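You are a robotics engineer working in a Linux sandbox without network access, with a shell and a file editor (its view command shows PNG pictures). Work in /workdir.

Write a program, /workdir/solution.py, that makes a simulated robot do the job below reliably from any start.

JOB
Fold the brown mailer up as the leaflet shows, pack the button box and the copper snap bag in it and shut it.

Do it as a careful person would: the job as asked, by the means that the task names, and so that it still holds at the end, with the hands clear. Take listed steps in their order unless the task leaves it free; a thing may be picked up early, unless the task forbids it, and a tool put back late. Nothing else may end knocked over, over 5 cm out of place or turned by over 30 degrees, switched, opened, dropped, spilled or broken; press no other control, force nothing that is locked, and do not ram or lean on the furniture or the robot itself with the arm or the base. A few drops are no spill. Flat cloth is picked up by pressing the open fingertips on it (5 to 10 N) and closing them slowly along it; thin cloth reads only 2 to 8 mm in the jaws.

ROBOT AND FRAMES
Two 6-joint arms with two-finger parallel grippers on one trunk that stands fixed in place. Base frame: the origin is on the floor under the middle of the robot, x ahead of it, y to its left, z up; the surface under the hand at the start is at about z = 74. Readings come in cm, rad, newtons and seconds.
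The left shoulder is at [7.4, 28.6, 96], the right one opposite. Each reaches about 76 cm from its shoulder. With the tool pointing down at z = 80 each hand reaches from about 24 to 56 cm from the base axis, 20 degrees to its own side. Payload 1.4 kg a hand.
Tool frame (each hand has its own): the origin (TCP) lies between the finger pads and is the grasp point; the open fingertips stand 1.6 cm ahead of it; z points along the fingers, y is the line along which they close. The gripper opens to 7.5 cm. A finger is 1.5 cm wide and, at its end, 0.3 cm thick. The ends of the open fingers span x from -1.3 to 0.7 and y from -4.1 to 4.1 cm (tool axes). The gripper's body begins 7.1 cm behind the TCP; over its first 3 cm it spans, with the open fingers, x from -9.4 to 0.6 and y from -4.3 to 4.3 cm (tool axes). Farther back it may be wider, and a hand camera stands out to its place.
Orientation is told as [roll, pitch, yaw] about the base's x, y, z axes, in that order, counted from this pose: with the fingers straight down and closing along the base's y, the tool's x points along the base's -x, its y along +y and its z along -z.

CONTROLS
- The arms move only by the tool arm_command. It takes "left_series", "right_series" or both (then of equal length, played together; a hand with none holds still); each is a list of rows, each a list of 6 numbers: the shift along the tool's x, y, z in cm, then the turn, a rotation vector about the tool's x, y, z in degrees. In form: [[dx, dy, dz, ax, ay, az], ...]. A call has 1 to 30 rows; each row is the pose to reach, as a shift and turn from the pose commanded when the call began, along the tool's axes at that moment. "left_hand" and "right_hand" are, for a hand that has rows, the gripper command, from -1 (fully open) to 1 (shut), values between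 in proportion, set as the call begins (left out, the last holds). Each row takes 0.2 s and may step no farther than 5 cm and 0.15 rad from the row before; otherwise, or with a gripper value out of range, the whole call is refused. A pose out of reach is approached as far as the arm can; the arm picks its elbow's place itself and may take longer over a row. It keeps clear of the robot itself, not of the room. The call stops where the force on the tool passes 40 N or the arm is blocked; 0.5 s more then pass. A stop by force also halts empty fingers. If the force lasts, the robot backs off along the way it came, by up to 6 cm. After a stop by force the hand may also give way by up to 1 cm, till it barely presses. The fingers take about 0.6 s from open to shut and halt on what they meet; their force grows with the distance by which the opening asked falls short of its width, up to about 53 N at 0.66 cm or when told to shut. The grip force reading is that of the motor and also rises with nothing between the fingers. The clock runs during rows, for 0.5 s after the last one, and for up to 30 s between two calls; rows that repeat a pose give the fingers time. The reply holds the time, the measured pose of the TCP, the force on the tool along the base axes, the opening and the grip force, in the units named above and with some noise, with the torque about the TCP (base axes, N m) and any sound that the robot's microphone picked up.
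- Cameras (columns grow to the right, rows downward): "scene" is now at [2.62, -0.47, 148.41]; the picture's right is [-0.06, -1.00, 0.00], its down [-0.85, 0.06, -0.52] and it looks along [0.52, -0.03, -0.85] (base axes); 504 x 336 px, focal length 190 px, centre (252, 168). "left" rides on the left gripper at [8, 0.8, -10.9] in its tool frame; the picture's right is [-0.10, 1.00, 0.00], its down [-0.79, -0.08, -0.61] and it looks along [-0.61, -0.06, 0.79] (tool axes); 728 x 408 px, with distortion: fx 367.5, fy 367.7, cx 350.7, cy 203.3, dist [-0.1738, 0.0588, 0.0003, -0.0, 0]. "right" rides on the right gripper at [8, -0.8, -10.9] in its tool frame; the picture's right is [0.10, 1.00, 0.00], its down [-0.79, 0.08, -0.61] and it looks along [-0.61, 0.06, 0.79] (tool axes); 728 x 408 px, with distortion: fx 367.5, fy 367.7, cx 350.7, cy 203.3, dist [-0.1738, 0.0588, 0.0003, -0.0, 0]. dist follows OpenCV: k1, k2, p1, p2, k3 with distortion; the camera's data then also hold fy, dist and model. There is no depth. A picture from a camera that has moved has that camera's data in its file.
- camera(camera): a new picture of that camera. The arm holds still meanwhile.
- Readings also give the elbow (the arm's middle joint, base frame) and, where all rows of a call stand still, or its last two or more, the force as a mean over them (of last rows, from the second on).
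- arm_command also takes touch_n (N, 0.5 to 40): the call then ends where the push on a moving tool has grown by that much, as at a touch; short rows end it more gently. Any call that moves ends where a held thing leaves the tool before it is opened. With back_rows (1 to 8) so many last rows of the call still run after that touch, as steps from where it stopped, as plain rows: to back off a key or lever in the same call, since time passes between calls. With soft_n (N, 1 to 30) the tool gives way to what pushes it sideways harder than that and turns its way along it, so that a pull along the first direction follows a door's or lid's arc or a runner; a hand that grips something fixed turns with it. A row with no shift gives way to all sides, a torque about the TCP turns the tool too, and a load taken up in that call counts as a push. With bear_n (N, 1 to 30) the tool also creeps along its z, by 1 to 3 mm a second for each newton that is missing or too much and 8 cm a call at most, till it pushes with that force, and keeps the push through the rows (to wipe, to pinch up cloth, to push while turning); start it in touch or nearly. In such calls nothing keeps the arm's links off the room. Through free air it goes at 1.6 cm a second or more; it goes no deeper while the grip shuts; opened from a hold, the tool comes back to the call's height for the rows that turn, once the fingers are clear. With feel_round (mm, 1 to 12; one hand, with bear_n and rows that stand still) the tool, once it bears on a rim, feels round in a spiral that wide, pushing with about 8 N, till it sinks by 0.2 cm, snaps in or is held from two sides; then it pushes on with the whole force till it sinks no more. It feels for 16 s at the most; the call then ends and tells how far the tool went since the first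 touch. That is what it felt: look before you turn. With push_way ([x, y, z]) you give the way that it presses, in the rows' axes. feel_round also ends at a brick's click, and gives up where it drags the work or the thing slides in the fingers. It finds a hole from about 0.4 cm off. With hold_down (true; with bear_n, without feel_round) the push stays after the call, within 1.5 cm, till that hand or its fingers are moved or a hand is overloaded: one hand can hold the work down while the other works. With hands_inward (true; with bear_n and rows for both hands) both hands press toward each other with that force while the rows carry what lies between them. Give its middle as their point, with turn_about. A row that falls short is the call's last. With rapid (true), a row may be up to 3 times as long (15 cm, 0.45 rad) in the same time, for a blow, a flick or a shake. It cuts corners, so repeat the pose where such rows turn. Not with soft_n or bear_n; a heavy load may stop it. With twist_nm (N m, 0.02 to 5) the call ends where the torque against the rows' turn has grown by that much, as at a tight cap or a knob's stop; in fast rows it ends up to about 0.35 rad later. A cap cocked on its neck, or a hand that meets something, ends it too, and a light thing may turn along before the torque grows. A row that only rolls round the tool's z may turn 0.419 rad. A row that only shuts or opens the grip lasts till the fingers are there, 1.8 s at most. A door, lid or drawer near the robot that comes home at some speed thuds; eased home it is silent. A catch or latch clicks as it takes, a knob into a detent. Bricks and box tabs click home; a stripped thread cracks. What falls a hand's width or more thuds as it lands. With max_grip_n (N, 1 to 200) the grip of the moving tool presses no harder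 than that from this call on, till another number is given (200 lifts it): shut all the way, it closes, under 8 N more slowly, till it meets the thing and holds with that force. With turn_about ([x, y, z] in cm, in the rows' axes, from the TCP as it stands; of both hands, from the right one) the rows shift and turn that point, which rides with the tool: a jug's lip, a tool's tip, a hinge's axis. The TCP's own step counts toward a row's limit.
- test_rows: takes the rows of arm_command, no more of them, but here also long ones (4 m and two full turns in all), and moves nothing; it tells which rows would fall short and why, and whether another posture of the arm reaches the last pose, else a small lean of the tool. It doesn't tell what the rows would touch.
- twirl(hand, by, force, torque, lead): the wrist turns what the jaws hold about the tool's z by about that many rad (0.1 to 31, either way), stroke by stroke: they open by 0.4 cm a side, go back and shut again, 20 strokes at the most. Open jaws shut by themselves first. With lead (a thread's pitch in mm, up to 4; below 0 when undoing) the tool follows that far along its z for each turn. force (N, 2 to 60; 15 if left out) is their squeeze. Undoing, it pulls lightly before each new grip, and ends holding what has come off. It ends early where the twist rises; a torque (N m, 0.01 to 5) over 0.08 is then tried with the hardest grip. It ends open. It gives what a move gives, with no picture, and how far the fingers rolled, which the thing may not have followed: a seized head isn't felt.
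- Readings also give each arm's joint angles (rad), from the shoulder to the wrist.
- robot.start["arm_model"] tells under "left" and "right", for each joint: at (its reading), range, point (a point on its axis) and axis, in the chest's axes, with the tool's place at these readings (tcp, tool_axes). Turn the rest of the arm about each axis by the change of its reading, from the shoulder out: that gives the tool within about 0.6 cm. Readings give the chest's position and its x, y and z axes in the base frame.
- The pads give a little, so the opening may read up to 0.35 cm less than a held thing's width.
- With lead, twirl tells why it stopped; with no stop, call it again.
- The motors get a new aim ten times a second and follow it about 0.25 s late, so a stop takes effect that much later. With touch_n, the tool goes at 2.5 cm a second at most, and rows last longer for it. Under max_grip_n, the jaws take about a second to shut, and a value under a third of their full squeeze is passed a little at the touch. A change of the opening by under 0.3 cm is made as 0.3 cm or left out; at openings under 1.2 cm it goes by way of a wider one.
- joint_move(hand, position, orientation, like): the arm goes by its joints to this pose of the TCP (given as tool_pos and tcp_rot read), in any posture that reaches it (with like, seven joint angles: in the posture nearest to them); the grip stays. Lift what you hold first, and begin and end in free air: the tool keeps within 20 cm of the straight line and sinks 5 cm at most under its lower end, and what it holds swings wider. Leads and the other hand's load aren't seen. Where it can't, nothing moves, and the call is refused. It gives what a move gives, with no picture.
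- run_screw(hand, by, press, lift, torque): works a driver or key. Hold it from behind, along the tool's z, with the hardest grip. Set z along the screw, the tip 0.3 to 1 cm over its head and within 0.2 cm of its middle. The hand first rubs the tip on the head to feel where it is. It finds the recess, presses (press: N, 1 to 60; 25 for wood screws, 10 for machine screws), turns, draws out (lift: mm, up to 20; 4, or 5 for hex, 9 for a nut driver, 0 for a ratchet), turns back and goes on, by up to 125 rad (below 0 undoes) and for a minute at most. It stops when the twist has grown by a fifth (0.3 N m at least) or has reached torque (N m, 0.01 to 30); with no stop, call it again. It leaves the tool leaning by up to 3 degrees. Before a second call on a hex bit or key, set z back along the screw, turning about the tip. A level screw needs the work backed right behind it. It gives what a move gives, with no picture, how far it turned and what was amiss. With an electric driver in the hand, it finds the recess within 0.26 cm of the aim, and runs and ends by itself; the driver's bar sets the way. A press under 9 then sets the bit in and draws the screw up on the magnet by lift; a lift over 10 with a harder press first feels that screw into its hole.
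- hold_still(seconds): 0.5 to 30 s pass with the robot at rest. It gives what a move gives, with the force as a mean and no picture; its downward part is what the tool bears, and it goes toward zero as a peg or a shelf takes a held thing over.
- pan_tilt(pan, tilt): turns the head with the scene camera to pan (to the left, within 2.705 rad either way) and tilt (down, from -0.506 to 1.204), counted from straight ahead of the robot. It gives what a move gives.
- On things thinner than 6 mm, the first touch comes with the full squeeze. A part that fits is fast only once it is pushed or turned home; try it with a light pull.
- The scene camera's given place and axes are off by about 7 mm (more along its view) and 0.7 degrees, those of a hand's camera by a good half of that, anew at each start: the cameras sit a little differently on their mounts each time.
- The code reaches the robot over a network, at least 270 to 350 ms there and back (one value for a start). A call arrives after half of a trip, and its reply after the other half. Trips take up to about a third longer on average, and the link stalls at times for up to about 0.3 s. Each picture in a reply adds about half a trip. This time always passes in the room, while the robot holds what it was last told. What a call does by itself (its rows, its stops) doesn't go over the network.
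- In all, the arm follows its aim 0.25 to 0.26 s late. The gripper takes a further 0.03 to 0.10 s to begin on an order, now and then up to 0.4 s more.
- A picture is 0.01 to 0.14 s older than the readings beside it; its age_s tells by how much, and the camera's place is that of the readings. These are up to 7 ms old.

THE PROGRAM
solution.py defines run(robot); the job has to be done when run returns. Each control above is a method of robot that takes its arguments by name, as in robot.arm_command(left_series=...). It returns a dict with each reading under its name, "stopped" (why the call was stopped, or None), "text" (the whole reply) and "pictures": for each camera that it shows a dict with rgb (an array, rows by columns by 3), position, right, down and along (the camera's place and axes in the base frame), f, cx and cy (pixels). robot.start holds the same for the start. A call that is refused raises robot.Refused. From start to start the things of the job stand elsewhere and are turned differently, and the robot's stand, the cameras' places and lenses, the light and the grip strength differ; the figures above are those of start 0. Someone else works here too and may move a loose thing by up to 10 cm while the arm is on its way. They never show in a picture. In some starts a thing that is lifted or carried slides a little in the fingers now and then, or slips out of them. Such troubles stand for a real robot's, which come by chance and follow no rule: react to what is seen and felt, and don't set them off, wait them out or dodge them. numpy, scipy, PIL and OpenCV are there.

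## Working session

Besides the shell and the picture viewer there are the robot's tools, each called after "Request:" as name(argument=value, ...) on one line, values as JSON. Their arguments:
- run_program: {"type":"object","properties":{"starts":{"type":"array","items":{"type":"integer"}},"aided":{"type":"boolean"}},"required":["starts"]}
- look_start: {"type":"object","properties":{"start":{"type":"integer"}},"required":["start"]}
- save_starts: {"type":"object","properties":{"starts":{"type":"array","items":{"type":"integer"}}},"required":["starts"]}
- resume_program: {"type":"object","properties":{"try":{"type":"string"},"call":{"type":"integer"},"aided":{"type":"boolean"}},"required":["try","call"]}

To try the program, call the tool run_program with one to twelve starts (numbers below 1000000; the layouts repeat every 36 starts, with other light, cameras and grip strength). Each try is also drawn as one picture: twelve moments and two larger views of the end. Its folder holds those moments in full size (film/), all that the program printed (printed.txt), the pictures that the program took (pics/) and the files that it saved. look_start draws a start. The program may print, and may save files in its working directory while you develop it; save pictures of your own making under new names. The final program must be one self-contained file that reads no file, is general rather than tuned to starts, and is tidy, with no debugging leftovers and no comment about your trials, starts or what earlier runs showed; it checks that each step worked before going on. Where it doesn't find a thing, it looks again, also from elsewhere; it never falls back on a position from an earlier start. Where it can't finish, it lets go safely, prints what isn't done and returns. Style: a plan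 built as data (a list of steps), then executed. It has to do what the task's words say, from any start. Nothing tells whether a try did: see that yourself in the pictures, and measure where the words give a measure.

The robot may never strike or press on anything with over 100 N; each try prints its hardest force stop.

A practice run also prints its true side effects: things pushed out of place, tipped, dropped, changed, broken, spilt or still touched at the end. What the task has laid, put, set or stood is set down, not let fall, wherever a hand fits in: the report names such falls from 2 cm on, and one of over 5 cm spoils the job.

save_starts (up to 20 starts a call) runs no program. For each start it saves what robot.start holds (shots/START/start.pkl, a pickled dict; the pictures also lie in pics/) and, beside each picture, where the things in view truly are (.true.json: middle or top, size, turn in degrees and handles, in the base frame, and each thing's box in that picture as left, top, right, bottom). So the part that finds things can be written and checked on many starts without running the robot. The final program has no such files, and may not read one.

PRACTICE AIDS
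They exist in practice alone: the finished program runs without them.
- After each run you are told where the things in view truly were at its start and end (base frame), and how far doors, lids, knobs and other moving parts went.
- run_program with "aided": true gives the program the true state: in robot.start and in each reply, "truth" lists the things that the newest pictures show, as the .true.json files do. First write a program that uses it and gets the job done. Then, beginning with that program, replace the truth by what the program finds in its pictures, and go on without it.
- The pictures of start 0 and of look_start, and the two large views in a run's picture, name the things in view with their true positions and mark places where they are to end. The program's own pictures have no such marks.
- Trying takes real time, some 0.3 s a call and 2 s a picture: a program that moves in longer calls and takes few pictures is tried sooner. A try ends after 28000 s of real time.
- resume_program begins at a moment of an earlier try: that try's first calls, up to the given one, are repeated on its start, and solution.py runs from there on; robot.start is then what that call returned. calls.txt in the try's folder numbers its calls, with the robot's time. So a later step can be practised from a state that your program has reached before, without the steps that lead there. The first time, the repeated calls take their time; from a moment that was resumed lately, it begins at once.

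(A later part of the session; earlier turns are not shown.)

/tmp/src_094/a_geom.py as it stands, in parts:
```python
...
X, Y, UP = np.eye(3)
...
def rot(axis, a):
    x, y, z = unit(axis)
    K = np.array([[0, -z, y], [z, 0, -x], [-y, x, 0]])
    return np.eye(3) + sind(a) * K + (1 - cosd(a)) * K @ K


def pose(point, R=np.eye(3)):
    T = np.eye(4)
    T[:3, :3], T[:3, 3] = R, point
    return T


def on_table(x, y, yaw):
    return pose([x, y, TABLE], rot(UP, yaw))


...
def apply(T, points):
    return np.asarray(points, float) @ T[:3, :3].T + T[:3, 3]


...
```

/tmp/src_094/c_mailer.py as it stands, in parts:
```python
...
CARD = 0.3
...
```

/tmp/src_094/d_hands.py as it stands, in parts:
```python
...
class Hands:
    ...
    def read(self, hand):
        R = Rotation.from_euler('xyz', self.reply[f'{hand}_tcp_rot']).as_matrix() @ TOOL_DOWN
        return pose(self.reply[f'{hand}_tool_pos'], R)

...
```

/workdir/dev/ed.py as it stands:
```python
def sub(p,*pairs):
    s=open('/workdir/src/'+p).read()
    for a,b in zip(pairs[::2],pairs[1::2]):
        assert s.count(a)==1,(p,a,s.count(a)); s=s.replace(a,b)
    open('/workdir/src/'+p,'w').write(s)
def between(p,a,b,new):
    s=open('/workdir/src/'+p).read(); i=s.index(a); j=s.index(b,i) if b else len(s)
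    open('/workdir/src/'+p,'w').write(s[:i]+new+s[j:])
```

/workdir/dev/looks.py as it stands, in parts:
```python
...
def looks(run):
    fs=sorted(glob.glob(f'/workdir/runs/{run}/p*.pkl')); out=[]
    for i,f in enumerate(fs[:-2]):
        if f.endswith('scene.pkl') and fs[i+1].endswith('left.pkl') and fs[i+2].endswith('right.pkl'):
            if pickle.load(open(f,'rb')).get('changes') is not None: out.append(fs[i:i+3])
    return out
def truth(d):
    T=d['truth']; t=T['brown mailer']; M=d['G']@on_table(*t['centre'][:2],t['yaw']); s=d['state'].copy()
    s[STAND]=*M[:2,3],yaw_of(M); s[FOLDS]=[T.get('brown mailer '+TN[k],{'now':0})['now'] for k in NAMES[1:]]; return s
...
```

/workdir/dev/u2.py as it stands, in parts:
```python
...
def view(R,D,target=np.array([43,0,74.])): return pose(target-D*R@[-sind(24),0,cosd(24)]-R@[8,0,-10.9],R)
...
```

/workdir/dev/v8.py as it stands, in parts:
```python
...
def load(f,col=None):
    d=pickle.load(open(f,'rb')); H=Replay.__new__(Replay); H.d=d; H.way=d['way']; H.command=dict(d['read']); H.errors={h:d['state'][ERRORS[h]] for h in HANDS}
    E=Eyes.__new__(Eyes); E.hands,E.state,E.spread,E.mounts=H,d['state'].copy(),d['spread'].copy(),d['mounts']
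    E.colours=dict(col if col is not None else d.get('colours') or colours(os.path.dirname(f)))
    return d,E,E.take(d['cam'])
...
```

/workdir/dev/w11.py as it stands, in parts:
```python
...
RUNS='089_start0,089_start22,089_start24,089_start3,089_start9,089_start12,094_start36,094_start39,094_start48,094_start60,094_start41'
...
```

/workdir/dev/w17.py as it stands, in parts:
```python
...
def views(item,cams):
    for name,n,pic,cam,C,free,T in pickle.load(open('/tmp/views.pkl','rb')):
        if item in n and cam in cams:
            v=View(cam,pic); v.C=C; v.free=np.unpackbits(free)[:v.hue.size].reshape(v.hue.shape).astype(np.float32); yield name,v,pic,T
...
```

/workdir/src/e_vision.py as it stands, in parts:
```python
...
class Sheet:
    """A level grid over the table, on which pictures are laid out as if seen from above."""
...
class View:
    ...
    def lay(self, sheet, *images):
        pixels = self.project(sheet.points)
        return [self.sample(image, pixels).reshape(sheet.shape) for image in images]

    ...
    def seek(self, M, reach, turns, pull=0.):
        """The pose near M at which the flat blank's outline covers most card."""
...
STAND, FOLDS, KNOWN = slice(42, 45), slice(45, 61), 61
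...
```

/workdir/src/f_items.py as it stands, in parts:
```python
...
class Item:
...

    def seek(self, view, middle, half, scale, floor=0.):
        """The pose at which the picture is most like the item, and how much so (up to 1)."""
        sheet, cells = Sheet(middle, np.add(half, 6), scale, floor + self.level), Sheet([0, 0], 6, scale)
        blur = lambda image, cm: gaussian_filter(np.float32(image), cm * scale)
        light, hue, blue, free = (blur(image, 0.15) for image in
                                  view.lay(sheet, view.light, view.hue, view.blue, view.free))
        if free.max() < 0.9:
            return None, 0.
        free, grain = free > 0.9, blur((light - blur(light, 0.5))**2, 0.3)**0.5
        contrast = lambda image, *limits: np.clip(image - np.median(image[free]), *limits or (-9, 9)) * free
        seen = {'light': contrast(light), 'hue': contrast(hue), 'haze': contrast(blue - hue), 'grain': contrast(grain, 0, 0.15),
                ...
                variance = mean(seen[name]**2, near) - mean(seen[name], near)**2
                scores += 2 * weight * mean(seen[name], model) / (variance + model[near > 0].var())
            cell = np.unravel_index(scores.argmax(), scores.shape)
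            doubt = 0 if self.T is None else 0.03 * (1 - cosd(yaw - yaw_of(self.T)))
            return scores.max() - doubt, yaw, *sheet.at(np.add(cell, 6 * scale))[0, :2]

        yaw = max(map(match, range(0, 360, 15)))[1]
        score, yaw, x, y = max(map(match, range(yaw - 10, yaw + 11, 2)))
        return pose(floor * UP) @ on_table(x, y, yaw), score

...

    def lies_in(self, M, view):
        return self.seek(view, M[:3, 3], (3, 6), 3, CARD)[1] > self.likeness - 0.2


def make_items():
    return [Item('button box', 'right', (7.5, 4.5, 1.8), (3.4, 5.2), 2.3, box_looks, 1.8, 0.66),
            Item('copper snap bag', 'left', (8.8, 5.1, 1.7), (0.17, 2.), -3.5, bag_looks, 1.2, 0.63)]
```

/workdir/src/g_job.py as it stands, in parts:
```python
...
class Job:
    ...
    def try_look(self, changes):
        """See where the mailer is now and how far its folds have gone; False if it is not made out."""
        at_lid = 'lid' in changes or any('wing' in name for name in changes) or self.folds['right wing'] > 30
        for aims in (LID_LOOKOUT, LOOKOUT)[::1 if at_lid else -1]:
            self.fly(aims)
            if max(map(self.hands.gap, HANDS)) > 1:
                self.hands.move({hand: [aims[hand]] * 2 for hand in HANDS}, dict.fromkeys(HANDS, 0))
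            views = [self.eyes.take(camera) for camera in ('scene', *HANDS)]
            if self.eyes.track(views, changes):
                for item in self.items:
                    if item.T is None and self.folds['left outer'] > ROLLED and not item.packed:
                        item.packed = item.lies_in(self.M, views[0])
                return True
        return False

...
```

```bash
cd /workdir; cat src/j_pack.py src/k_lid.py src/l_plan.py
```

```text
# ------------------------------------------------------------------------------------------ packing

PACKING_PITCH = 33      # the gripper's body then keeps off the open lid, and its camera off the front wall


def busy_ground(job):
    """Points on the table that the mailer is yet to sweep over, or that the hands come down on."""
    goal, upright = sideways(job), {'front': 90, 'back': 90}
    points = [mailer_points(M, job.folds)[::7] for M in glide(job.M, goal, BLANK_MIDDLE)]
    points += [mailer_points(M, upright)[::7] for M in glide(goal, FACING, 0 * UP)]
    points += [apply(goal, grid(range(-7, 8), range(-22, 37), [0])), apply(FACING, grid(range(-32, 33), range(-6, 3), [0]))]
    return cKDTree(np.vstack(points)[:, :2])


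def grasp_at(T, heading, pitch=PACKING_PITCH, roll=0):
    """Aim for the jaws round a thing that lies at T; heading counts from its long side."""
    R = rot(UP, heading) @ rot(X, roll) @ rot(Y, -pitch)
    return T @ tip_on((0.15 + 3 * abs(sind(roll))) * UP, R @ -UP, R @ -X)


def grasp_room(job, item, aim):
    """How well a grasp can be reached, and how clear of the table and the room it keeps; good above 0."""
    margin = min(reach_margin(item.hand, aim.back(d).T) for d in (0, 7)) - 4
    if margin < 0:
        return margin
    body = np.vstack(arm_parts(item.hand, aim.T, 7.5)[2:])
    near = job.room.obstacles[np.abs(job.room.obstacles - aim.T[:3, 3]).max(1) < 30]
    return min(margin / 4, body[:, 2].min() - TABLE - 1, cKDTree(body).query(near)[0].min(initial=9) - 1.5)


def packing_grasp(job, item, T):
    """The better of the two grasps by which a thing can go straight into the box: its room and its angles."""
    return max((grasp_room(job, item, grasp_at(T, heading)), heading, PACKING_PITCH, 0) for heading in (0, 180))


def any_grasp(job, item):
    options = itertools.product((0, 180), (0, -10, 10, -20, 20), (PACKING_PITCH, 15, 0, -15, -30, 40, 45), (0, -15, 15))
    return max((min(grasp_room(job, item, grasp_at(item.T, end + skew, pitch, roll)), 1.5) - abs(skew) / 20
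                - abs(pitch - PACKING_PITCH) / 100 - abs(roll) / 10, end + skew, pitch, roll)
               for end, skew, pitch, roll in options)


def lies_ready(job, item):
    return item.T is not None and packing_grasp(job, item, item.T)[0] > -0.5


def lies_clear(job, item):
    return item.moved or item.T is not None and busy_ground(job).query(item.points(item.T)[:, :2])[0].min() > 1.5


def overhead(job, item):
    """The steepest view of a thing that its hand can get."""
    headings = [yaw_of(frame(UP, item.T[:3, 3] - arm_base(item.hand))) + turn for turn in (0, -40, 40, -80, 80)]
    aims = [pose(item.T[:3, 3], rot(UP, heading)) @ sighting(item.hand, UP, 0, pitch, 0, distance)
            for pitch in (0, 10, 20, 30) for distance in (31, 25) for heading in headings]
    return max(aims, key=lambda aim: min(reach_margin(item.hand, aim.T), 4))


def pick_up(job, item, choose):
    """Look from above and once more from just behind, then take the thing across its width; gives the angles."""
    hand, hands = item.hand, job.hands
    for _ in range(4):
        job.fly({hand: overhead(job, item)}, {hand: 7.5})
        T, score = item.seek(job.view_beside_mailer(hand), item.T[:3, 3], 5, 6)
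        if score < item.likeness - 0.1:
            job.find(item)
            continue
        item.T = T
        room, *angles = choose()
        if room < -3:
            raise Trouble(f'the {item.name} is out of reach')
        grasp = grasp_at(item.T, *angles)
        job.fly({hand: grasp.back(7)})
        T, score = item.seek(job.view_beside_mailer(hand), item.T[:3, 3], 3, 6)
        if score > item.likeness - 0.2 and np.linalg.norm((T - item.T)[:3, 3]) < 1.8:
            break
    else:
        raise Trouble(f'the {item.name} was not made out from near')
    hands.move({hand: [grasp.back(4), grasp]}, shift=1.2)
    hands.move({hand: [grasp] * 6}, {hand: 0}, max_grip_n=18)
    if not item.gaps[0] < hands.gap(hand) < item.gaps[1]:
        raise Trouble(f'the {item.name} is not in the jaws')
    item.in_hand = inverse(grasp.T) @ item.T @ pose(0 * UP, rot(UP, angles[0] - 180 * round(angles[0] / 180)))
    job.load = item
    return angles


def carry(job, item, path, **options):
    """Move a held thing through Aims in the base frame."""
    if not job.hands.move({item.hand: path}, **options) or job.hands.gap(item.hand) < item.gaps[0]:
        job.load, item.T = None, None
        raise Trouble(f'the {item.name} slipped out')


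def set_down(job, item, aim, opening):
    hand, hands = item.hand, job.hands
    carry(job, item, [Aim(aim.T, np.r_[-UP, 0, 0, 0])], shift=0.8)
    job.load, item.T = None, aim.T @ item.in_hand
    hands.move({hand: [aim] * 3}, {hand: opening}, max_grip_n=200)


def move_aside(job, item):
    """Put a thing on the nearest free spot, pointing at the arm so that it is easy to take again."""
    if item.T is None:
        return job.find(item)
    busy, base = busy_ground(job), arm_base(item.hand)
    spots = grid(range(26, 62, 2), -SIDE[item.hand] * np.arange(14, 52, 2), [TABLE])

    def worth(spot):
        T = on_table(*spot[:2], yaw_of(frame(UP, spot - base)))
        points = item.points(T)
        clear = min(busy.query(points[:, :2])[0].min() - 3, job.room.margin(points).min() - 4, 0)
        return 30 * (clear + min(0, packing_grasp(job, item, T)[0] - 1)) - np.linalg.norm(spot - item.T[:3, 3]), yaw_of(T)

    spot = max(spots, key=worth)
    heading, *lean = pick_up(job, item, lambda: any_grasp(job, item))
    place = grasp_at(on_table(*spot[:2], worth(spot)[1]), 0, *lean)
    carry(job, item, [grasp_at(item.T, heading, *lean).up(1.2), place.up(1.2)], shift=2)
    set_down(job, item, place, 7.5)
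    job.hands.move({item.hand: [place.back(7)]}, shift=2)
    item.moved = True


def pack(job, item):
    """Lower a thing along the back wall onto its own half of the bottom."""
    hand = item.hand

    def inside_box(height, back=0., raised=0.):
        tilt = rot(Y, -3 * SIDE[hand]) @ rot(X, raised) @ rot(UP, 90)
        return job.M @ grasp_at(pose([item.berth, 0.45 - back, CARD + 0.2 + height], tilt), 0)

    angles = pick_up(job, item, lambda: packing_grasp(job, item, item.T))
    carry(job, item, [grasp_at(item.T, *angles).up(2.5)])
    carry(job, item, job.route(hand, inside_box(9, 1.5, 6), item.gaps[1], job.obstacles(item)), shift=3, turn=6)
    carry(job, item, [inside_box(7, 0.1, 6), inside_box(4, 0, 4), inside_box(1)], shift=1)
    set_down(job, item, inside_box(0), item.gaps[1] + 0.5)
    job.hands.move({hand: [inside_box(3), inside_box(7, 1.5, 6), inside_box(10, 3, 6)]}, shift=1.2)
    item.T = None


# --------------------------------------------------------------------------------- shutting the lid

RIDDEN = 12.5      # the fingers come lower than this unless a wing has caught on a wall


def pushing(hand, lean, pitch):
    """The tool's z and x for a hand that leans to its own side and points ahead, camera to the robot."""
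    z = from_side(hand, lean)[0]
    return z * cosd(pitch) + Y * sind(pitch), z * sind(pitch) - Y * cosd(pitch)


def upwards(k):
    """Direction that leans from the vertical towards the front wall by k."""
    return np.array([0, -sind(k), cosd(k)])


def push_wing(job, hand):
    """Swing a wing so far over that it springs back to just inside the wall; farther if it fell short before."""
    s, angle = SIDE[hand], job.folds[f'{hand} wing']
    far = {'left': 172, 'right': 161}[hand] + (min(25, 1.7 * (95 - angle)) if angle > 60 else 0)

    def at(k, moment=0., radius=4.1, w=11.8):
        along, normal = np.array([s * cosd(k), -sind(k), 0]), np.array([-s * sind(k), -cosd(k), 0])
        point = [s * WING_CREASE, 5.25, w] + radius * along - (0.3 + 0.6 * abs(cosd(k))) * normal
        return tip_aim(point, *pushing(hand, 72, np.interp(k, [0, 150], [8, 42])), 0, moment / radius * normal)

    job.to(hand, at(-20, 0, 8, 15), 0)
    job.do(hand, [at(-20, 0, 7), at(-20)], shift=2)
    job.do(hand, [at(k, 7) for k in np.linspace(0, far, 13)])
    job.hands.wait(5)
    job.do(hand, [at(k) for k in np.linspace(150, 80, 6)] + [at(40, 0, 8)], shift=2.5)


def holding_tuck(job, hand):
    crease, u = LID_HINGE + LID_DEPTH * UP, 4.3 * SIDE[hand] * X
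    upright = about(crease, X, job.folds['tuck']) @ tip_aim(crease + u + 2.9 * UP, *from_side(hand, 60)).T
    grip = Aim(upright, np.r_[-3 * UP, cross(crease + u - upright[:3, 3], -3 * UP)])
    return holding(job, hand, about(LID_HINGE, X, job.folds['lid']) @ grip, grip)


def fold_wing(job, hand):
    """The other hand holds the lid or, if its own wing is already in the way, the tuck flap."""
    holder = OTHER[hand]
    with holding_tuck(job, holder) if job.folds[f'{holder} wing'] > 30 else holding_lid(job, holder, 5):
        push_wing(job, hand)


def fold_tuck(job):
    def at(k, moment=0., radius=4.3, u=3., higher=0.):
        point = LID_HINGE + [u, 0, LID_DEPTH + higher] + radius * upwards(k)
        return tip_aim(point - (0.45 + 0.3 * abs(cosd(k))) * upwards(k + 90),
                       *pushing('right', 62, np.interp(k, [0, 130], [8, 44])), 0, moment / radius * upwards(k + 90))

    with holding_lid(job, 'left', 5):
        job.to('right', at(-10, u=12, higher=6), 0)
        job.do('right', [at(-10, higher=4), at(-10)], shift=2)
        job.do('right', [at(k, 13.5) for k in np.linspace(10, 103, 8)])
        job.hands.wait(5)
        job.do('right', [at(80, 6), at(60), at(45), at(45, u=12, higher=3)], shift=2.5)


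def shut_lid(job):
    """Ride the lid down with the fingers astride its end, the front one keeping the tuck flap bent."""
    hand, hinge = 'right', LID_HINGE + 2 * X

    def finger(point, lean, offset, force):
        z = -upwards(lean) * cosd(28) - X * sind(28)
        return tip_aim(point, z, X, offset * np.sign(frame(z, X)[1, 1]), force)

    def on_tuck(lid, tuck, lean, gap, force=(0, 0, 0), radius=3.7):
        point = hinge + LID_DEPTH * upwards(lid) + radius * upwards(lid + tuck) + 0.2 * upwards(lid + tuck - 90)
        return finger(point, lean, -gap / 2, force)

    def on_top(lid, lean, force=0., off=0.2):
        point = hinge + (LID_DEPTH - 2.8) * upwards(lid) + off * upwards(lid - 90)
        return finger(point, lean, 1.95, force * upwards(lid + 90))

    def riding(lid):
        weight = 15.5 / (LID_DEPTH * sind(lid) + 3.6 * sind(lid + 112))
        return on_tuck(lid, 112, np.interp(lid, [8, 30, 70], [-3, 2, 34]), 3.9, (0, 0.3, -weight), 3.6)

    start = on_tuck(job.folds['lid'], max(job.folds['tuck'], 60), 10, 4.6)
    job.to(hand, pose([0, 0.5, 4]) @ Aim(start.T), 4.6)
    job.do(hand, [start], shift=2)
    job.do(hand, [on_tuck(6, tuck, np.interp(tuck, [60, 110], [10, 0]), 4.6,
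                          np.interp(tuck, [60, 100], [0.55, 3.65]) * upwards(tuck + 96)) for tuck in range(70, 111, 10)])
    bending = 3.9 * upwards(210)
    job.do(hand, [on_tuck(8, 112, -3, 3.9, bending + (1.31 - bending @ upwards(98)) * upwards(98), 3.6)] * 2, 3.9)
    job.do(hand, [riding(lid) for lid in (15, 22, 30, 38, 46, 55, 62, 66, 70)])
    if job.height(hand) > RIDDEN:
        job.do(hand, [riding(lid) for lid in (55, 38, 22)] + [Aim(start.T), start.up(5)])
        raise Trouble('the lid caught on a wall')
    job.do(hand, [on_top(72, 15, 2), on_top(74, 5, 2), on_top(80, 5, 3), on_top(85, 5, 3), on_top(90, 5, 8)])
    job.hands.wait(8)
    job.do(hand, [on_top(90, 5, 0, 6)], shift=2)


def press_lid(job):
    at = lambda w, force=0.: tip_on(np.array([0, -3, 6.4 + w]), *from_side('right', 20), -force * UP)
    job.to('right', at(5), 0)
    job.do('right', [at(0.5), at(0, 10)])
    job.hands.wait(4)
    job.pressed = job.height('right') < 6.9
    job.do('right', [at(0), at(5)])


# ----------------------------------------------------------------------------------------- the plan

LIFTED, UPRIGHT, EAR_IN, SIDE_BENT, WING_IN, TUCK_BENT = 13, 80, 70, 30, 89, 45
TRIES = 6

Step = namedtuple('Step', 'what act done changes')


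def make_plan(job):
    """Stages of steps.  In a stage the first step not done is taken, until the last one is done."""
    def past(least, *names):
        return lambda: all(job.folds[name] > least for name in names)

    def either(*tests):
        return lambda: any(test() for test in tests)

    def step(what, act, done, changes=None, *arguments):
        return Step(what, lambda: act(job, *arguments), done, changes)

    def for_item(what, act, done, item):
        return step(what.format(item.name), act, lambda: done(job, item), None, item)

    facing = step('turn the box to face the robot', turn_box, lambda: job.lies_at(FACING, 3, 8), {}, FACING)
    plan = [[*(for_item('move the {} out of the way', move_aside, lies_clear, item) for item in job.items),
             step('lay the blank sideways', lay_sideways, lambda: job.lies_at(sideways(job), 3.5, 12), {})],
            [step('lay the blank sideways', lay_sideways, lambda: job.lies_at(sideways(job), 4.5, 15), {}),
             step('lift the tuck flap', lift_flap, either(past(LIFTED, 'tuck'), past(25, 'back')), {'tuck': 18}, 'tuck'),
             step('lift the front wall', lift_flap, past(LIFTED, 'front'), {'front': 18}, 'front'),
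             step('fold the front and back walls up', raise_front_and_back, past(UPRIGHT, 'front', 'back'),
                  {'front': 88, 'back': 87, **{name: -10 for name in NAMES if 'ear' in name}})]]
    for hand in HANDS:
        ears = f'{hand} front ear', f'{hand} back ear'
        plan.append([facing, step(f'fold the {hand} ears in', fold_ears, past(EAR_IN, *ears), dict.fromkeys(ears, 84), hand)])
    for hand in HANDS[::-1]:
        wall = f'{hand} outer', f'{hand} top', f'{hand} inner'
        plan.append([facing, step(f'fold the {hand} wall up', crease_side, past(SIDE_BENT, wall[0]), dict.fromkeys(wall[:2], 49), hand),
                     step(f'roll the {hand} wall in', roll_side, past(ROLLED, wall[0]), dict.fromkeys(wall, 90), hand)])
    for item in job.items:
        plan.append([facing, for_item('lay the {} ready', move_aside, lies_ready, item),
                     for_item('pack the {}', pack, lambda job, item: item.packed, item)._replace(changes={})])
    lid = {'lid': 90, 'tuck': 89}
    plan.append([facing,
                 step('fold the right wing', fold_wing, past(WING_IN, 'right wing'), {'right wing': 94}, 'right'),
                 step('fold the tuck flap', fold_tuck, either(past(TUCK_BENT, 'tuck'), past(30, 'left wing')), {'tuck': 55}),
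                 step('fold the left wing', fold_wing, past(WING_IN, 'left wing'), {'left wing': 92}, 'left'),
                 step('shut the lid', shut_lid, past(75, 'lid'), lid)])
    plan.append([step('press the lid home', press_lid, lambda: job.pressed and job.folds['lid'] > 85, lid)])
    return plan


def take_step(job, step):
    print(step.what)
    try:
        step.act()
    except Trouble as trouble:
        print(f'  {trouble}')
        job.let_go()
    if step.changes is not None:
        job.look(step.changes)


def run_stage(job, stage):
    tries = dict.fromkeys((step.what for step in stage), 0)
    while not stage[-1].done():
        step = next(step for step in stage if not step.done())
        tries[step.what] += 1
        if tries[step.what] > TRIES:
            raise Trouble(f'could not {step.what}')
        take_step(job, step)


def run(robot):
    job = Job(robot)
    plan = make_plan(job)
    try:
        job.survey()
        while plan:
            run_stage(job, plan[0])
            plan.pop(0)
    except Trouble as trouble:
        print(f'Stopped: {trouble}.  Not done: {"; ".join(stage[-1].what for stage in plan)}.')
        job.let_go()
    else:
        print('The mailer is folded, packed and shut.')
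```

```bash
cd /workdir; cat src/z_dev.py; cat lg.sh; ls dev
```

```text
# ================================================================================== development hook
import pickle, time, os, traceback
USE_TRUTH = 'always'
D = dict(truth={}, G=np.eye(4), n=0, calls=0, old={}, stage=0, job=None, tag='survey')
TN = {'front': 'front wall', 'back': 'back wall', 'lid': 'lid', 'tuck': 'tuck flap'}
for _h in HANDS:
    for _k, _v in {'outer': 'outer wall', 'top': 'wall top', 'inner': 'inner wall', 'back ear': 'back ear', 'front ear': 'front ear', 'wing': 'lid wing'}.items():
        TN[f'{_h} {_k}'] = f'{_h} {_v}'
SHORT = {k: ''.join(w[0].upper() if w in HANDS else w[:2] for w in k.split()) for k in TN}
f1 = lambda v: ','.join(f'{x:.1f}' for x in np.ravel(v))
def log(*a):
    with open('log.txt', 'a') as f: print(*a, file=f)
def true_state():
    T = D['truth']
    if 'brown mailer' not in T: return None, None
    t = T['brown mailer']
    return D['G'] @ on_table(*t['centre'][:2], t['yaw']), {k: T['brown mailer ' + v]['now'] for k, v in TN.items() if 'brown mailer ' + v in T}
def true_item(item):
    t = D['truth'].get(item.name)
    return t and D['G'] @ pose(t['centre'], rot(UP, t.get('yaw', 909) + 90 * ('bag' in item.name)))
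_call = Hands.call
def call(self, control, **a):
    r = _call(self, control, **a); D['calls'] += 1; D['last'] = r; old = dict(self.command)
    for h in HANDS:
        if h + '_series' in a: self.command[h] = self.read(h) if r['stopped'] else self.command[h] @ twist(np.array(a[h + '_series'][-1]))
    for t in r.get('truth') or []: D['truth'][t['name']] = t
    M, F = true_state()
    if control != 'camera':
        s = ''
        if M is not None:
            now = {SHORT[k]: round(v) for k, v in F.items()}; now['M'] = f1([*M[:2, 3], round(yaw_of(M))])
            for it in D['job'].items:
                T = true_item(it)
                if T is not None: now[it.name.split()[-1]] = f1([*T[:3, 3], round(yaw_of(T))])
            s = ' '.join(f'{k}={v}' for k, v in now.items() if v != D['old'].get(k, 0)); D['old'] = now
        tips = ' '.join(f"{h[0]}{len(a[h + '_series'])} {f1(apply(inverse(D['job'].M) @ self.true(h), [0, 0, 1.6]))} e{f1(D['job'].M[:3, :3].T @ (apply(self.true(h), [0, 0, 1.6]) - apply(self.goal[h].T, [0, 0, 1.6])))} g{self.gap(h):.1f} F{np.linalg.norm(self.reply[h + '_wrist_force']):.0f}" for h in HANDS if h + '_series' in a)
        log(D['calls'], f"{self.reply['t']:.0f}", tips or control, '|', s, (r.get('stopped') or '')[:60], *re.findall(r'row[\d, ]* \(row.*?short by [\d.]+ cm|click|thud', r['text']))
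    self.command.update(old)
    return r
Hands.call = call
_take = Eyes.take
def take(self, camera):
    view = _take(self, camera); H = self.hands; D['n'] += 1
    pickle.dump(dict(pic=D['last']['pictures'][camera], cam=camera, tag=D['tag'], way=dict(H.way), read={h: H.read(h) for h in HANDS}, gap={h: H.gap(h) for h in HANDS},
                     truth=dict(D['truth']), G=D['G'], state=self.state.copy(), spread=self.spread.copy(), colours=dict(self.colours), mounts=self.mounts, changes=D.get('changes'),
                     items={i.name: i.T for i in D['job'].items}), open(f"p{D['n']:03d}_{camera}.pkl", 'wb'))
    return view
Eyes.take = take
_track = getattr(Eyes, 'track', None)
def track(self, views, changes):
    M, F = true_state()
    ok = USE_TRUTH == 'always' or _track(self, views, changes)
    D['seen'] = f'est {f1([self.state[FOLD[k]] for k in changes])} M {f1(self.state[STAND])}' if ok else 'LOST'
    if not ok: log('   lost')
    if M is None: return ok
    est = dict(zip(NAMES[1:], self.state[FOLDS])); off = inverse(M) @ on_table(*self.state[STAND])
    wrong = {SHORT[k]: round(est[k] - v) for k, v in F.items() if abs(est[k] - v) > 4}
    D['seen'] = f"off {f1([*off[:2, 3], yaw_of(off)])} {wrong or ''}"
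    if USE_TRUTH == 'always':
        D['seen'] = f"moved {f1(-np.array([*off[:2, 3], yaw_of(off)]))}"
        self.state[STAND] = *M[:2, 3], yaw_of(M); self.state[FOLDS] = [F.get(k, est[k]) for k in NAMES[1:]]
    return ok
Eyes.track = track
_route = Job.route
def route(self, hand, *a):
    path = _route(self, hand, *a)
    if self.slack < -0.5: log('   route', hand, f'{self.slack:.1f}', len(path))
    return path
Job.route = route
_look = Job.try_look
def look(self, changes):
    D['changes'] = changes; ok = _look(self, changes); D['changes'] = None
    return ok
Job.try_look = look
_wait = Hands.wait
def wait(self, seconds):
    _wait(self, seconds)
    if seconds >= 4 and 'tuck' in D['tag']:
        for c in ('scene', 'right'): D['job'].eyes.take(c)
Hands.wait = wait
_seek = Item.seek
def seek(self, view, *a):
    T, score = _seek(self, view, *a); true = true_item(self)
    if T is not None: log('   seek', self.name, view.camera, f'{score:.2f}', f1(T[:2, 3]), round(yaw_of(T)), '' if true is None else f'off {f1((T - true)[:2, 3])} {wrap(yaw_of(T) - yaw_of(true)):.0f}')
    return T, score
Item.seek = seek
key = lambda r: f"/workdir/dev/states/{r['t']:.2f}_{f1(r['left_tool_pos'])}_{f1(r['right_tool_pos'])}.pkl"
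def save(job):
    job.hands.wait(0.5); H, E = job.hands, job.eyes; plain = lambda o: {k: v for k, v in vars(o).items() if k not in ('robot', 'reply', 'goal', 'hands', 'sheet', 'looks')}
    try: pickle.dump(dict(H=plain(H), goal={h: vars(a) for h, a in H.goal.items()}, E=plain(E), room=plain(job.room), items=[plain(i) for i in job.items], pressed=job.pressed,
                     D={k: D[k] for k in ('truth', 'G', 'calls', 'stage', 'n')}), open(key(H.reply), 'wb'))
    except OSError as e: log(e)
_init = Job.__init__
def init(self, robot):
    D['job'] = self
    if robot.start['t'] > 0: robot.start['pictures'] = {h: dict(position=[0, 0, 0], along=[0, 0, 1], right=[1, 0, 0]) for h in HANDS}
    _init(self, robot)
Job.__init__ = init
_survey = Job.survey
def survey(job):
    start = job.hands.robot.start
    if start['t'] > 0:
        S = pickle.load(open(max(__import__('glob').glob(f"/workdir/dev/states/{start['t']:.2f}_*"), key=os.path.getmtime), 'rb')); vars(job.hands).update(S['H']); vars(job.eyes).update(S['E']); D.update(S['D']); D['skip'] = D['stage']; D['stage'] = 0
        job.hands.goal = {h: Aim(**a) for h, a in S['goal'].items()}; job.pressed = S['pressed']
        job.room = Room.__new__(Room); vars(job.room).update(S['room']); job.room.sheet = Sheet([50, 0], np.array([35, 75]), 1)
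        for i, s in zip(job.items, S['items']): vars(i).update(s)
        return
    _survey(job); M, F = true_state()
    if M is not None: D['G'] = job.M @ inverse(M)
    save(job); print(f"[{D['calls']}] edge {job.room.edge:.0f} far {job.room.far:.0f} M {f1(job.eyes.state[STAND])} G {f1([*(job.M - M)[:2, 3], yaw_of(D['G'])]) if M is not None else ''}")
Job.survey = survey
_run_stage = run_stage
def run_stage(job, stage):
    if D['stage'] >= STOP_STAGE: raise SystemExit
    if D['stage'] >= D.get('skip', 0): _run_stage(job, stage)
    D['stage'] += 1
_take_step = take_step
def take_step(job, step):
    log('#', step.what); D['tag'] = step.what; D['seen'] = ''; t0 = time.process_time()
    import io
    out = io.StringIO()
    try:
        with contextlib.redirect_stdout(out): _take_step(job, step)
    finally:
        F = true_state()[1] or job.folds; trouble = ' '.join(out.getvalue().split('\n')[1:]).strip()
        line = f"{step.what.replace('the ', '')[:22]}: {' '.join(f'{F.get(k, -99):.0f}' for k in step.changes or {})} {D['seen']} {trouble}"
    save(job); line = f"[{D['calls']}] {line}"; log('>', line, f'cpu {time.process_time() - t0:.1f}'); D.setdefault('lines', []).append(line)
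    with open('steps.txt', 'a') as f: print(line, file=f)
_run = run
def run(robot):
    try: _run(robot)
    except SystemExit: pass
    except Exception: print(traceback.format_exc()[-500:])
    print('last:', *D.get('lines', [''])[-1:], f"t={D['job'].hands.reply['t']:.0f}")
STOP_STAGE = 99
#!/bin/sh
awk -v a=$2 -v b=$3 '$1+0>=a && $1+0<=b' /workdir/runs/$1*/log.txt | grep -v "hold_still | *$" | cut -c1-${4:-150}; echo
arm.py
bot2.py
bot3.py
cal.pkl
cam.py
dry.py
e1.py
e10.py
e11.py
e12.py
e13.py
e14.py
e15.py
e16.py
e17.py
e18.py
e2.py
e3.py
e4.py
e5.py
e6.py
e7.py
e8.py
e9.py
ed.py
fit.py
g1.py
lay2.py
lay3.py
lib.py
looks.py
mk.sh
model.py
mont.py
off.py
pk.py
pnp.pkl
self.pkl
shape.py
show.sh
st.py
states
steps.py
t1.py
t10.py
t11.py
t12.py
t13.py
t14.py
t15.py
t16.py
t17.py
t18.py
t2.py
t3.py
t4.py
t5.py
t6.py
t7.py
t8.py
t9.py
tr.py
u1.py
u2.py
u3.py
u4.py
u5.py
u6.py
v1.py
v2.py
v3.py
v4.py
v5.py
v6.py
v7.py
v8.py
v9.py
w1.py
w10.py
w11.py
w12.py
w13.py
w14.py
w15.py
w16.py
w17.py
w18.py
w19.py
w2.py
w20.py
w21.py
w3.py
w4.py
w5.py
w6.py
w7.py
w8.py
w9.py
x1.py
x2.py
x3.py
x4.py
x5.py
x6.py
zoom.py
```

```bash
cd /workdir; cat dev/w21.py; echo ------; cat dev/w20.py; echo -----; cat dev/w9.py; echo ----; cat dev/ed.py; cat dev/st.py
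```

```text
exec(open('/workdir/dev/w11.py').read().split("if __name__")[0])
print([round(reach_margin('left',a['left'].T)) for a in (RAISED,LID_LOOKOUT,PARKED)],LID_LOOKOUT['left'].T[:3,3])
for run in RUNS.split(','):
    out=[]
    for fs in looks(run):
        d,E,v=load(fs[0])
        if d['tag'].startswith(('roll the left','pack')):
            M=on_table(*truth(d)[STAND]); out.append('/'.join(f'{it.seek(v,M[:3,3],(3,6),3,CARD)[1]:.2f}' for it in make_items()))
    print(run,*out)
exec(open('/workdir/dev/st.py').read())
J=state('094_start52',25); it=J.items[1]
for x in (21,22.4,24):
  for yaw in (-92,-45,0,45):
    it.T=on_table(x,10.9,yaw); t=time.time(); print(x,yaw,np.round(any_grasp(J,it),1),round(reach_margin('left',overhead(J,it).T)),end=' | ')
  print(time.time()-t)
------
exec(open('/workdir/dev/off.py').read())
from scipy.optimize import differential_evolution
L=pickle.load(open(glob.glob('runs/096*/near.pkl')[0],'rb')); ok=np.array(['every' in t for T,t in L])
P=np.array([np.vstack(arm_parts('left',T,7.5)[:7]) for T,t in L]); old=np.array([reach_margin('left',T) for T,t in L])
print('old rule: accepts',(old>0).sum(),'of which bad',((old>0)&~ok).sum(),'rejects good',((old<=0)&ok).sum())
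def m(p):
    d1=np.linalg.norm(np.maximum(np.dstack([P[...,0]-p[0],P[...,1]-p[1],P[...,2]-p[2]]),0),axis=2)-p[3]
    d2=np.linalg.norm(np.maximum(np.dstack([P[...,0]-p[4],P[...,1]-p[5]]),0),axis=2)-p[3]
    return np.minimum(d1,d2).min(1)
f=lambda p:np.log1p(np.exp(np.clip(-np.where(ok,1,-1)*m(p)*4,-50,50))).clip(0,4).sum()
r=differential_evolution(f,[(8,24),(10,50),(70,100),(1,5),(0,24),(0,30)],seed=0,maxiter=60,popsize=10); print(r.x,r.fun,((m(r.x)>0)!=ok).sum())
for (T,t),a,o in zip(L,m(r.x),ok):
    if (a>0)!=o: print(T[:3,3].round(),o,round(a,1))
-----
# w9.py run:k ... : replay a look from the state it began with; overlay
exec(open('/workdir/dev/w11.py').read().split("if __name__")[0])
ims=[]
for a in sys.argv[1:]:
    run,k=a.split(':'); run=os.path.basename(glob.glob('/workdir/runs/'+run)[0]); fs=looks(run)[int(k)]; X3=[load(f) for f in fs]; d,E,_=X3[2]; V=[x[2] for x in X3]
    t=time.time(); q=E.track(V,d['changes']); print(a,d['tag'],q,f'{time.time()-t:.1f}s',f1(E.state[STAND]),E.state[FOLDS].round())
    if d['truth']: s=truth(d); print('  ',errs(E.state,s,4),'true',E.refine(V,s.copy(),{})[:2],'est',E.refine(V,E.state.copy(),{})[:2])
    ims+=[crop(x[0],x[2],state_frames(E.state),.3) for x in X3]
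sheet(ims,3)
----
def sub(p,*pairs):
    s=open('/workdir/src/'+p).read()
    for a,b in zip(pairs[::2],pairs[1::2]):
        assert s.count(a)==1,(p,a,s.count(a)); s=s.replace(a,b)
    open('/workdir/src/'+p,'w').write(s)
def between(p,a,b,new):
    s=open('/workdir/src/'+p).read(); i=s.index(a); j=s.index(b,i) if b else len(s)
    open('/workdir/src/'+p,'w').write(s[:i]+new+s[j:])
exec(open('/workdir/dev/off.py').read())
class Mock:
    class Refused(Exception): pass
    def __init__(s,T): s.T=dict(T); s.g={h:0 for h in HANDS}; s.t=0; s.worst=99; s.start=s.rep(); s.trace=[]
    def rep(s):
        r=dict(t=s.t,text='',stopped=None)
        for h in HANDS: r[h+'_tool_pos']=s.T[h][:3,3]; r[h+'_tcp_rot']=Rotation.from_matrix(s.T[h][:3,:3]@TOOL_DOWN).as_euler('xyz'); r[h+'_finger_gap']=s.g[h]
        return r
    def hold_still(s,seconds): s.t+=seconds; return s.rep()
    def arm_command(s,**k):
        for h in HANDS:
            if h+'_series' in k:
                rows=k[h+'_series']; n=len(rows); P=[twist(np.array(r)) for r in rows]
                s.trace.append((h,[s.T[h]@b for b in P])); s.T[h]=s.T[h]@P[-1]
                if h+'_hand' in k: s.g[h]=max(3.75*(1-k[h+'_hand']),4.8*(k.get('max_grip_n')==18))
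        s.t+=.2*n+.8; return s.rep()
def state(run,call):
    t=float([l for l in open(glob.glob(f'/workdir/runs/{run}')[0]+'/calls.txt') if l.startswith(f'{call} ')][0].split()[1])
    fs=[f for f in glob.glob('/workdir/dev/states/*') if abs(float(os.path.basename(f).split('_')[0])-t)<.06]
    S=[S for S in (pickle.load(open(f,'rb')) for f in sorted(fs,key=os.path.getmtime)) if S['D']['calls']==call][-1]
    J=Job.__new__(Job); J.hands=Hands(Mock(S['H']['command'])); vars(J.hands).update(S['H']); J.hands.goal={h:Aim(**a) for h,a in S['goal'].items()}
    J.eyes=Eyes.__new__(Eyes); vars(J.eyes).update(S['E']); J.eyes.hands=J.hands; J.items=make_items(); J.load=None; J.pressed=S['pressed']
    J.room=Room.__new__(Room); vars(J.room).update(S['room']); J.room.sheet=Sheet([50,0],np.array([35,75]),1)
    for i,s in zip(J.items,S['items']): vars(i).update(s)
    J.D=S['D']; return J
```

```bash
cd /workdir; cat dev/w11.py | head -40; cat > dev/w22.py <<'E'
exec(open('/workdir/dev/w11.py').read().split("if __name__")[0])
for run in RUNS.split(','):
    out=[]
    for fs in looks(run):
        d,E,v=load(fs[0])
        if d['tag'].startswith(('roll the left','pack')):
            M=on_table(*truth(d)[STAND]); V=[load(f)[2] for f in fs]
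            s=[]
            for it in make_items():
                it.T=M@pose([it.berth,0.45,0],rot(UP,90))
                s.append(','.join(f'{it.seek(v,it.T[:3,3],1.5,k,CARD)[1]:.2f}' for v,k in zip(V,(3,4,4))))
            out.append(d['tag'][:12]+' '+' / '.join(s))
    print(run,*out,sep='\n   ')
E
python3 dev/w22.py
```

```text
# all recorded looks, each from the true state of the look before
exec(open('/workdir/dev/looks.py').read())
class Dummy: items=make_items()
CH={s.what:s.changes for st in make_plan(Dummy()) for s in st}
f1=lambda v:','.join(f'{x:.1f}' for x in v)
def errs(est,s,lim):
    off=inverse(on_table(*s[STAND]))@on_table(*est[STAND]); e=dict(zip(NAMES[1:],(est-s)[FOLDS]))
    for h in HANDS: e[h+' inner']+=e.pop(h+' top')
    return np.r_[off[:2,3],yaw_of(off)],{SHORT[k]:round(v) for k,v in e.items() if abs(v)>lim*(2 if 'ear' in k or 'inner' in k else 1)}
def cases(runs):
    for run in runs:
        prev=None
        for k,fs in enumerate(looks(run)):
            X3=[load(f) for f in fs]; d,E,_=X3[2]; s=truth(d); t=d['truth']['brown mailer']
            if prev is not None:
                E.state[FOLDS]=prev[FOLDS]
                if not d['tag'].startswith(('turn','lay')): E.state[STAND]=prev[STAND]
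                elif np.linalg.norm((E.state-s)[STAND][:2])>6: prev=s; continue
            prev=s
            if t['centre'][2]<74.5: yield run,k,d,E,X3,s
RUNS='089_start0,089_start22,089_start24,089_start3,089_start9,089_start12,094_start36,094_start39,094_start48,094_start60,094_start41'
if __name__=='__main__':
  ALL=[]; Q=[]
  for run,k,d,E,X3,s in cases((sys.argv[1] if len(sys.argv)>1 else RUNS).split(',')):
    t=time.time(); V=[x[2] for x in X3]
    try: q=E.track(V,CH.get(d['tag'],d['changes']))
    except Trouble as e: q=-1
    o,w=errs(E.state,s,5); ALL.append(o); bad=w or (abs(o)>[.5,.5,1.6]).any()
    if not bad: Q.append(q)
    if bad or q<.6: print(run[4:],k,d['tag'][:24],f1(o),w,f'q {q:.2f}',f'{time.time()-t:.1f}s')
  ALL=np.array(ALL); print(len(ALL),np.median(ALL,0),np.median(abs(ALL),0),np.percentile(abs(ALL),90,0),np.percentile(Q,[0,2,10,50,90]))
089_start0
089_start22
   roll the lef 0.23,0.37,0.19 / -0.06,0.02,0.05
   pack the but 0.69,0.67,0.61 / 0.09,0.06,0.10
   pack the cop 0.67,0.67,0.57 / 0.58,0.48,0.54
089_start24
089_start3
089_start9
   roll the lef 0.34,0.52,0.31 / -0.04,0.03,0.05
   pack the but 0.66,0.65,0.63 / 0.08,-0.00,0.10
   pack the cop 0.65,0.64,0.63 / 0.57,0.37,0.51
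089_start12
094_start36
   roll the lef 0.36,0.55,0.39 / 0.08,0.14,0.22
   pack the but 0.61,0.63,0.58 / 0.18,0.14,0.27
   pack the cop 0.60,0.64,0.59 / 0.40,0.37,0.42
094_start39
   roll the lef 0.36,0.52,0.35 / 0.03,0.07,0.07
   pack the but 0.57,0.57,0.50 / -0.04,0.04,0.04
   pack the cop 0.58,0.58,0.53 / 0.60,0.44,0.50
094_start48
   roll the lef 0.34,0.52,0.35 / 0.00,0.05,0.05
   pack the but 0.63,0.59,0.59 / 0.06,0.02,0.14
   pack the cop 0.63,0.63,0.61 / 0.54,0.34,0.47
094_start60
   roll the lef 0.31,0.52,0.34 / 0.02,0.07,0.08
   pack the but 0.60,0.62,0.52 / 0.04,0.02,0.03
   pack the cop 0.59,0.63,0.53 / 0.51,0.36,0.43
094_start41
   roll the lef 0.35,0.58,0.39 / 0.00,0.08,0.10
   pack the but 0.57,0.59,0.51 / -0.01,-0.02,0.05
   pack the cop 0.57,0.59,0.53 / 0.39,0.23,0.44
```

```bash
cd /workdir; cat > dev/w22.py <<'E'
exec(open('/workdir/dev/w11.py').read().split("if __name__")[0])
for run in RUNS.split(','):
    out=[]
    for fs in looks(run):
        d,E,v=load(fs[0])
        if d['tag'].startswith(('roll the left','pack')):
            M=on_table(*truth(d)[STAND]); V=[load(f)[2] for f in fs]
            s=[]
            for it in make_items():
                b=apply(M,[it.berth,0.45,0])
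                s.append(f'{np.mean([it.seek(v,b,1.5,3,CARD)[1] for v in V]):.2f} {np.mean([it.seek(v,M[:3,3],(2,5),3,CARD)[1] for v in V]):.2f} c{np.mean([v.lay(Sheet(b+[.7,0,0],1.8,3,1.5),v.card)[0].mean() for v in V]):.2f}')
            out.append(d['tag'][:12]+' '+' / '.join(s))
    if out: print(run,*out,sep='\n   ')
E
python3 dev/w22.py
```

```text
089_start22
   roll the lef 0.29 0.32 c1.00 / 0.04 0.10 c1.00
   pack the but 0.65 0.66 c-0.72 / 0.12 0.20 c1.00
   pack the cop 0.64 0.64 c-0.74 / 0.54 0.54 c-0.64
089_start9
   roll the lef 0.42 0.46 c1.00 / 0.03 0.14 c1.00
   pack the but 0.64 0.65 c-0.98 / 0.10 0.27 c1.00
   pack the cop 0.64 0.64 c-0.92 / 0.49 0.49 c-0.49
094_start36
   roll the lef 0.47 0.51 c0.98 / 0.18 0.16 c0.97
   pack the but 0.61 0.61 c-0.96 / 0.23 0.36 c0.94
   pack the cop 0.61 0.61 c-0.96 / 0.41 0.43 c-0.43
094_start39
   roll the lef 0.45 0.50 c0.96 / 0.09 0.11 c0.98
   pack the but 0.61 0.61 c-0.86 / 0.03 0.32 c0.97
   pack the cop 0.62 0.62 c-0.89 / 0.52 0.52 c-0.42
094_start48
   roll the lef 0.43 0.49 c0.93 / 0.05 0.19 c0.95
   pack the but 0.60 0.60 c-1.00 / 0.09 0.37 c0.95
   pack the cop 0.62 0.63 c-1.00 / 0.45 0.46 c-0.49
094_start60
   roll the lef 0.43 0.47 c1.00 / 0.09 0.13 c1.00
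   pack the but 0.64 0.64 c-0.85 / 0.06 0.27 c0.99
   pack the cop 0.64 0.64 c-0.92 / 0.44 0.44 c-0.36
094_start41
   roll the lef 0.47 0.53 c1.00 / 0.09 0.13 c1.00
   pack the but 0.61 0.62 c-0.93 / 0.05 0.29 c1.00
   pack the cop 0.62 0.62 c-0.95 / 0.36 0.37 c0.14
```

```bash
cd /workdir; python3 - <<'E'
exec(open('dev/ed.py').read())
between('f_items.py','    def lies_in','\n\ndef make_items','''    def lies_in(self, M, views):
        """Whether it hides the card of its own half of the bottom."""
        sheet = Sheet(apply(M, [self.berth + 0.7, 0.45, 0]), 1.8, 3, 1.5)
        card, seen = np.sum([view.lay(sheet, view.card, view.free) for view in views], axis=(0, 2, 3))
        return card < 0.55 * seen
''')
sub('g_job.py','item.lies_in(self.M, views[0])','item.lies_in(self.M, views)')
sub('f_items.py','def seek(self, view, middle, half, scale, floor=0.):','def seek(self, view, middle, half, scale):','scale, floor + self.level)','scale, self.level)','return pose(floor * UP) @ on_table(x, y, yaw), score','return on_table(x, y, yaw), score')
E
./mk.sh "USE_TRUTH = 'x'"
```

```text
(no output)
```

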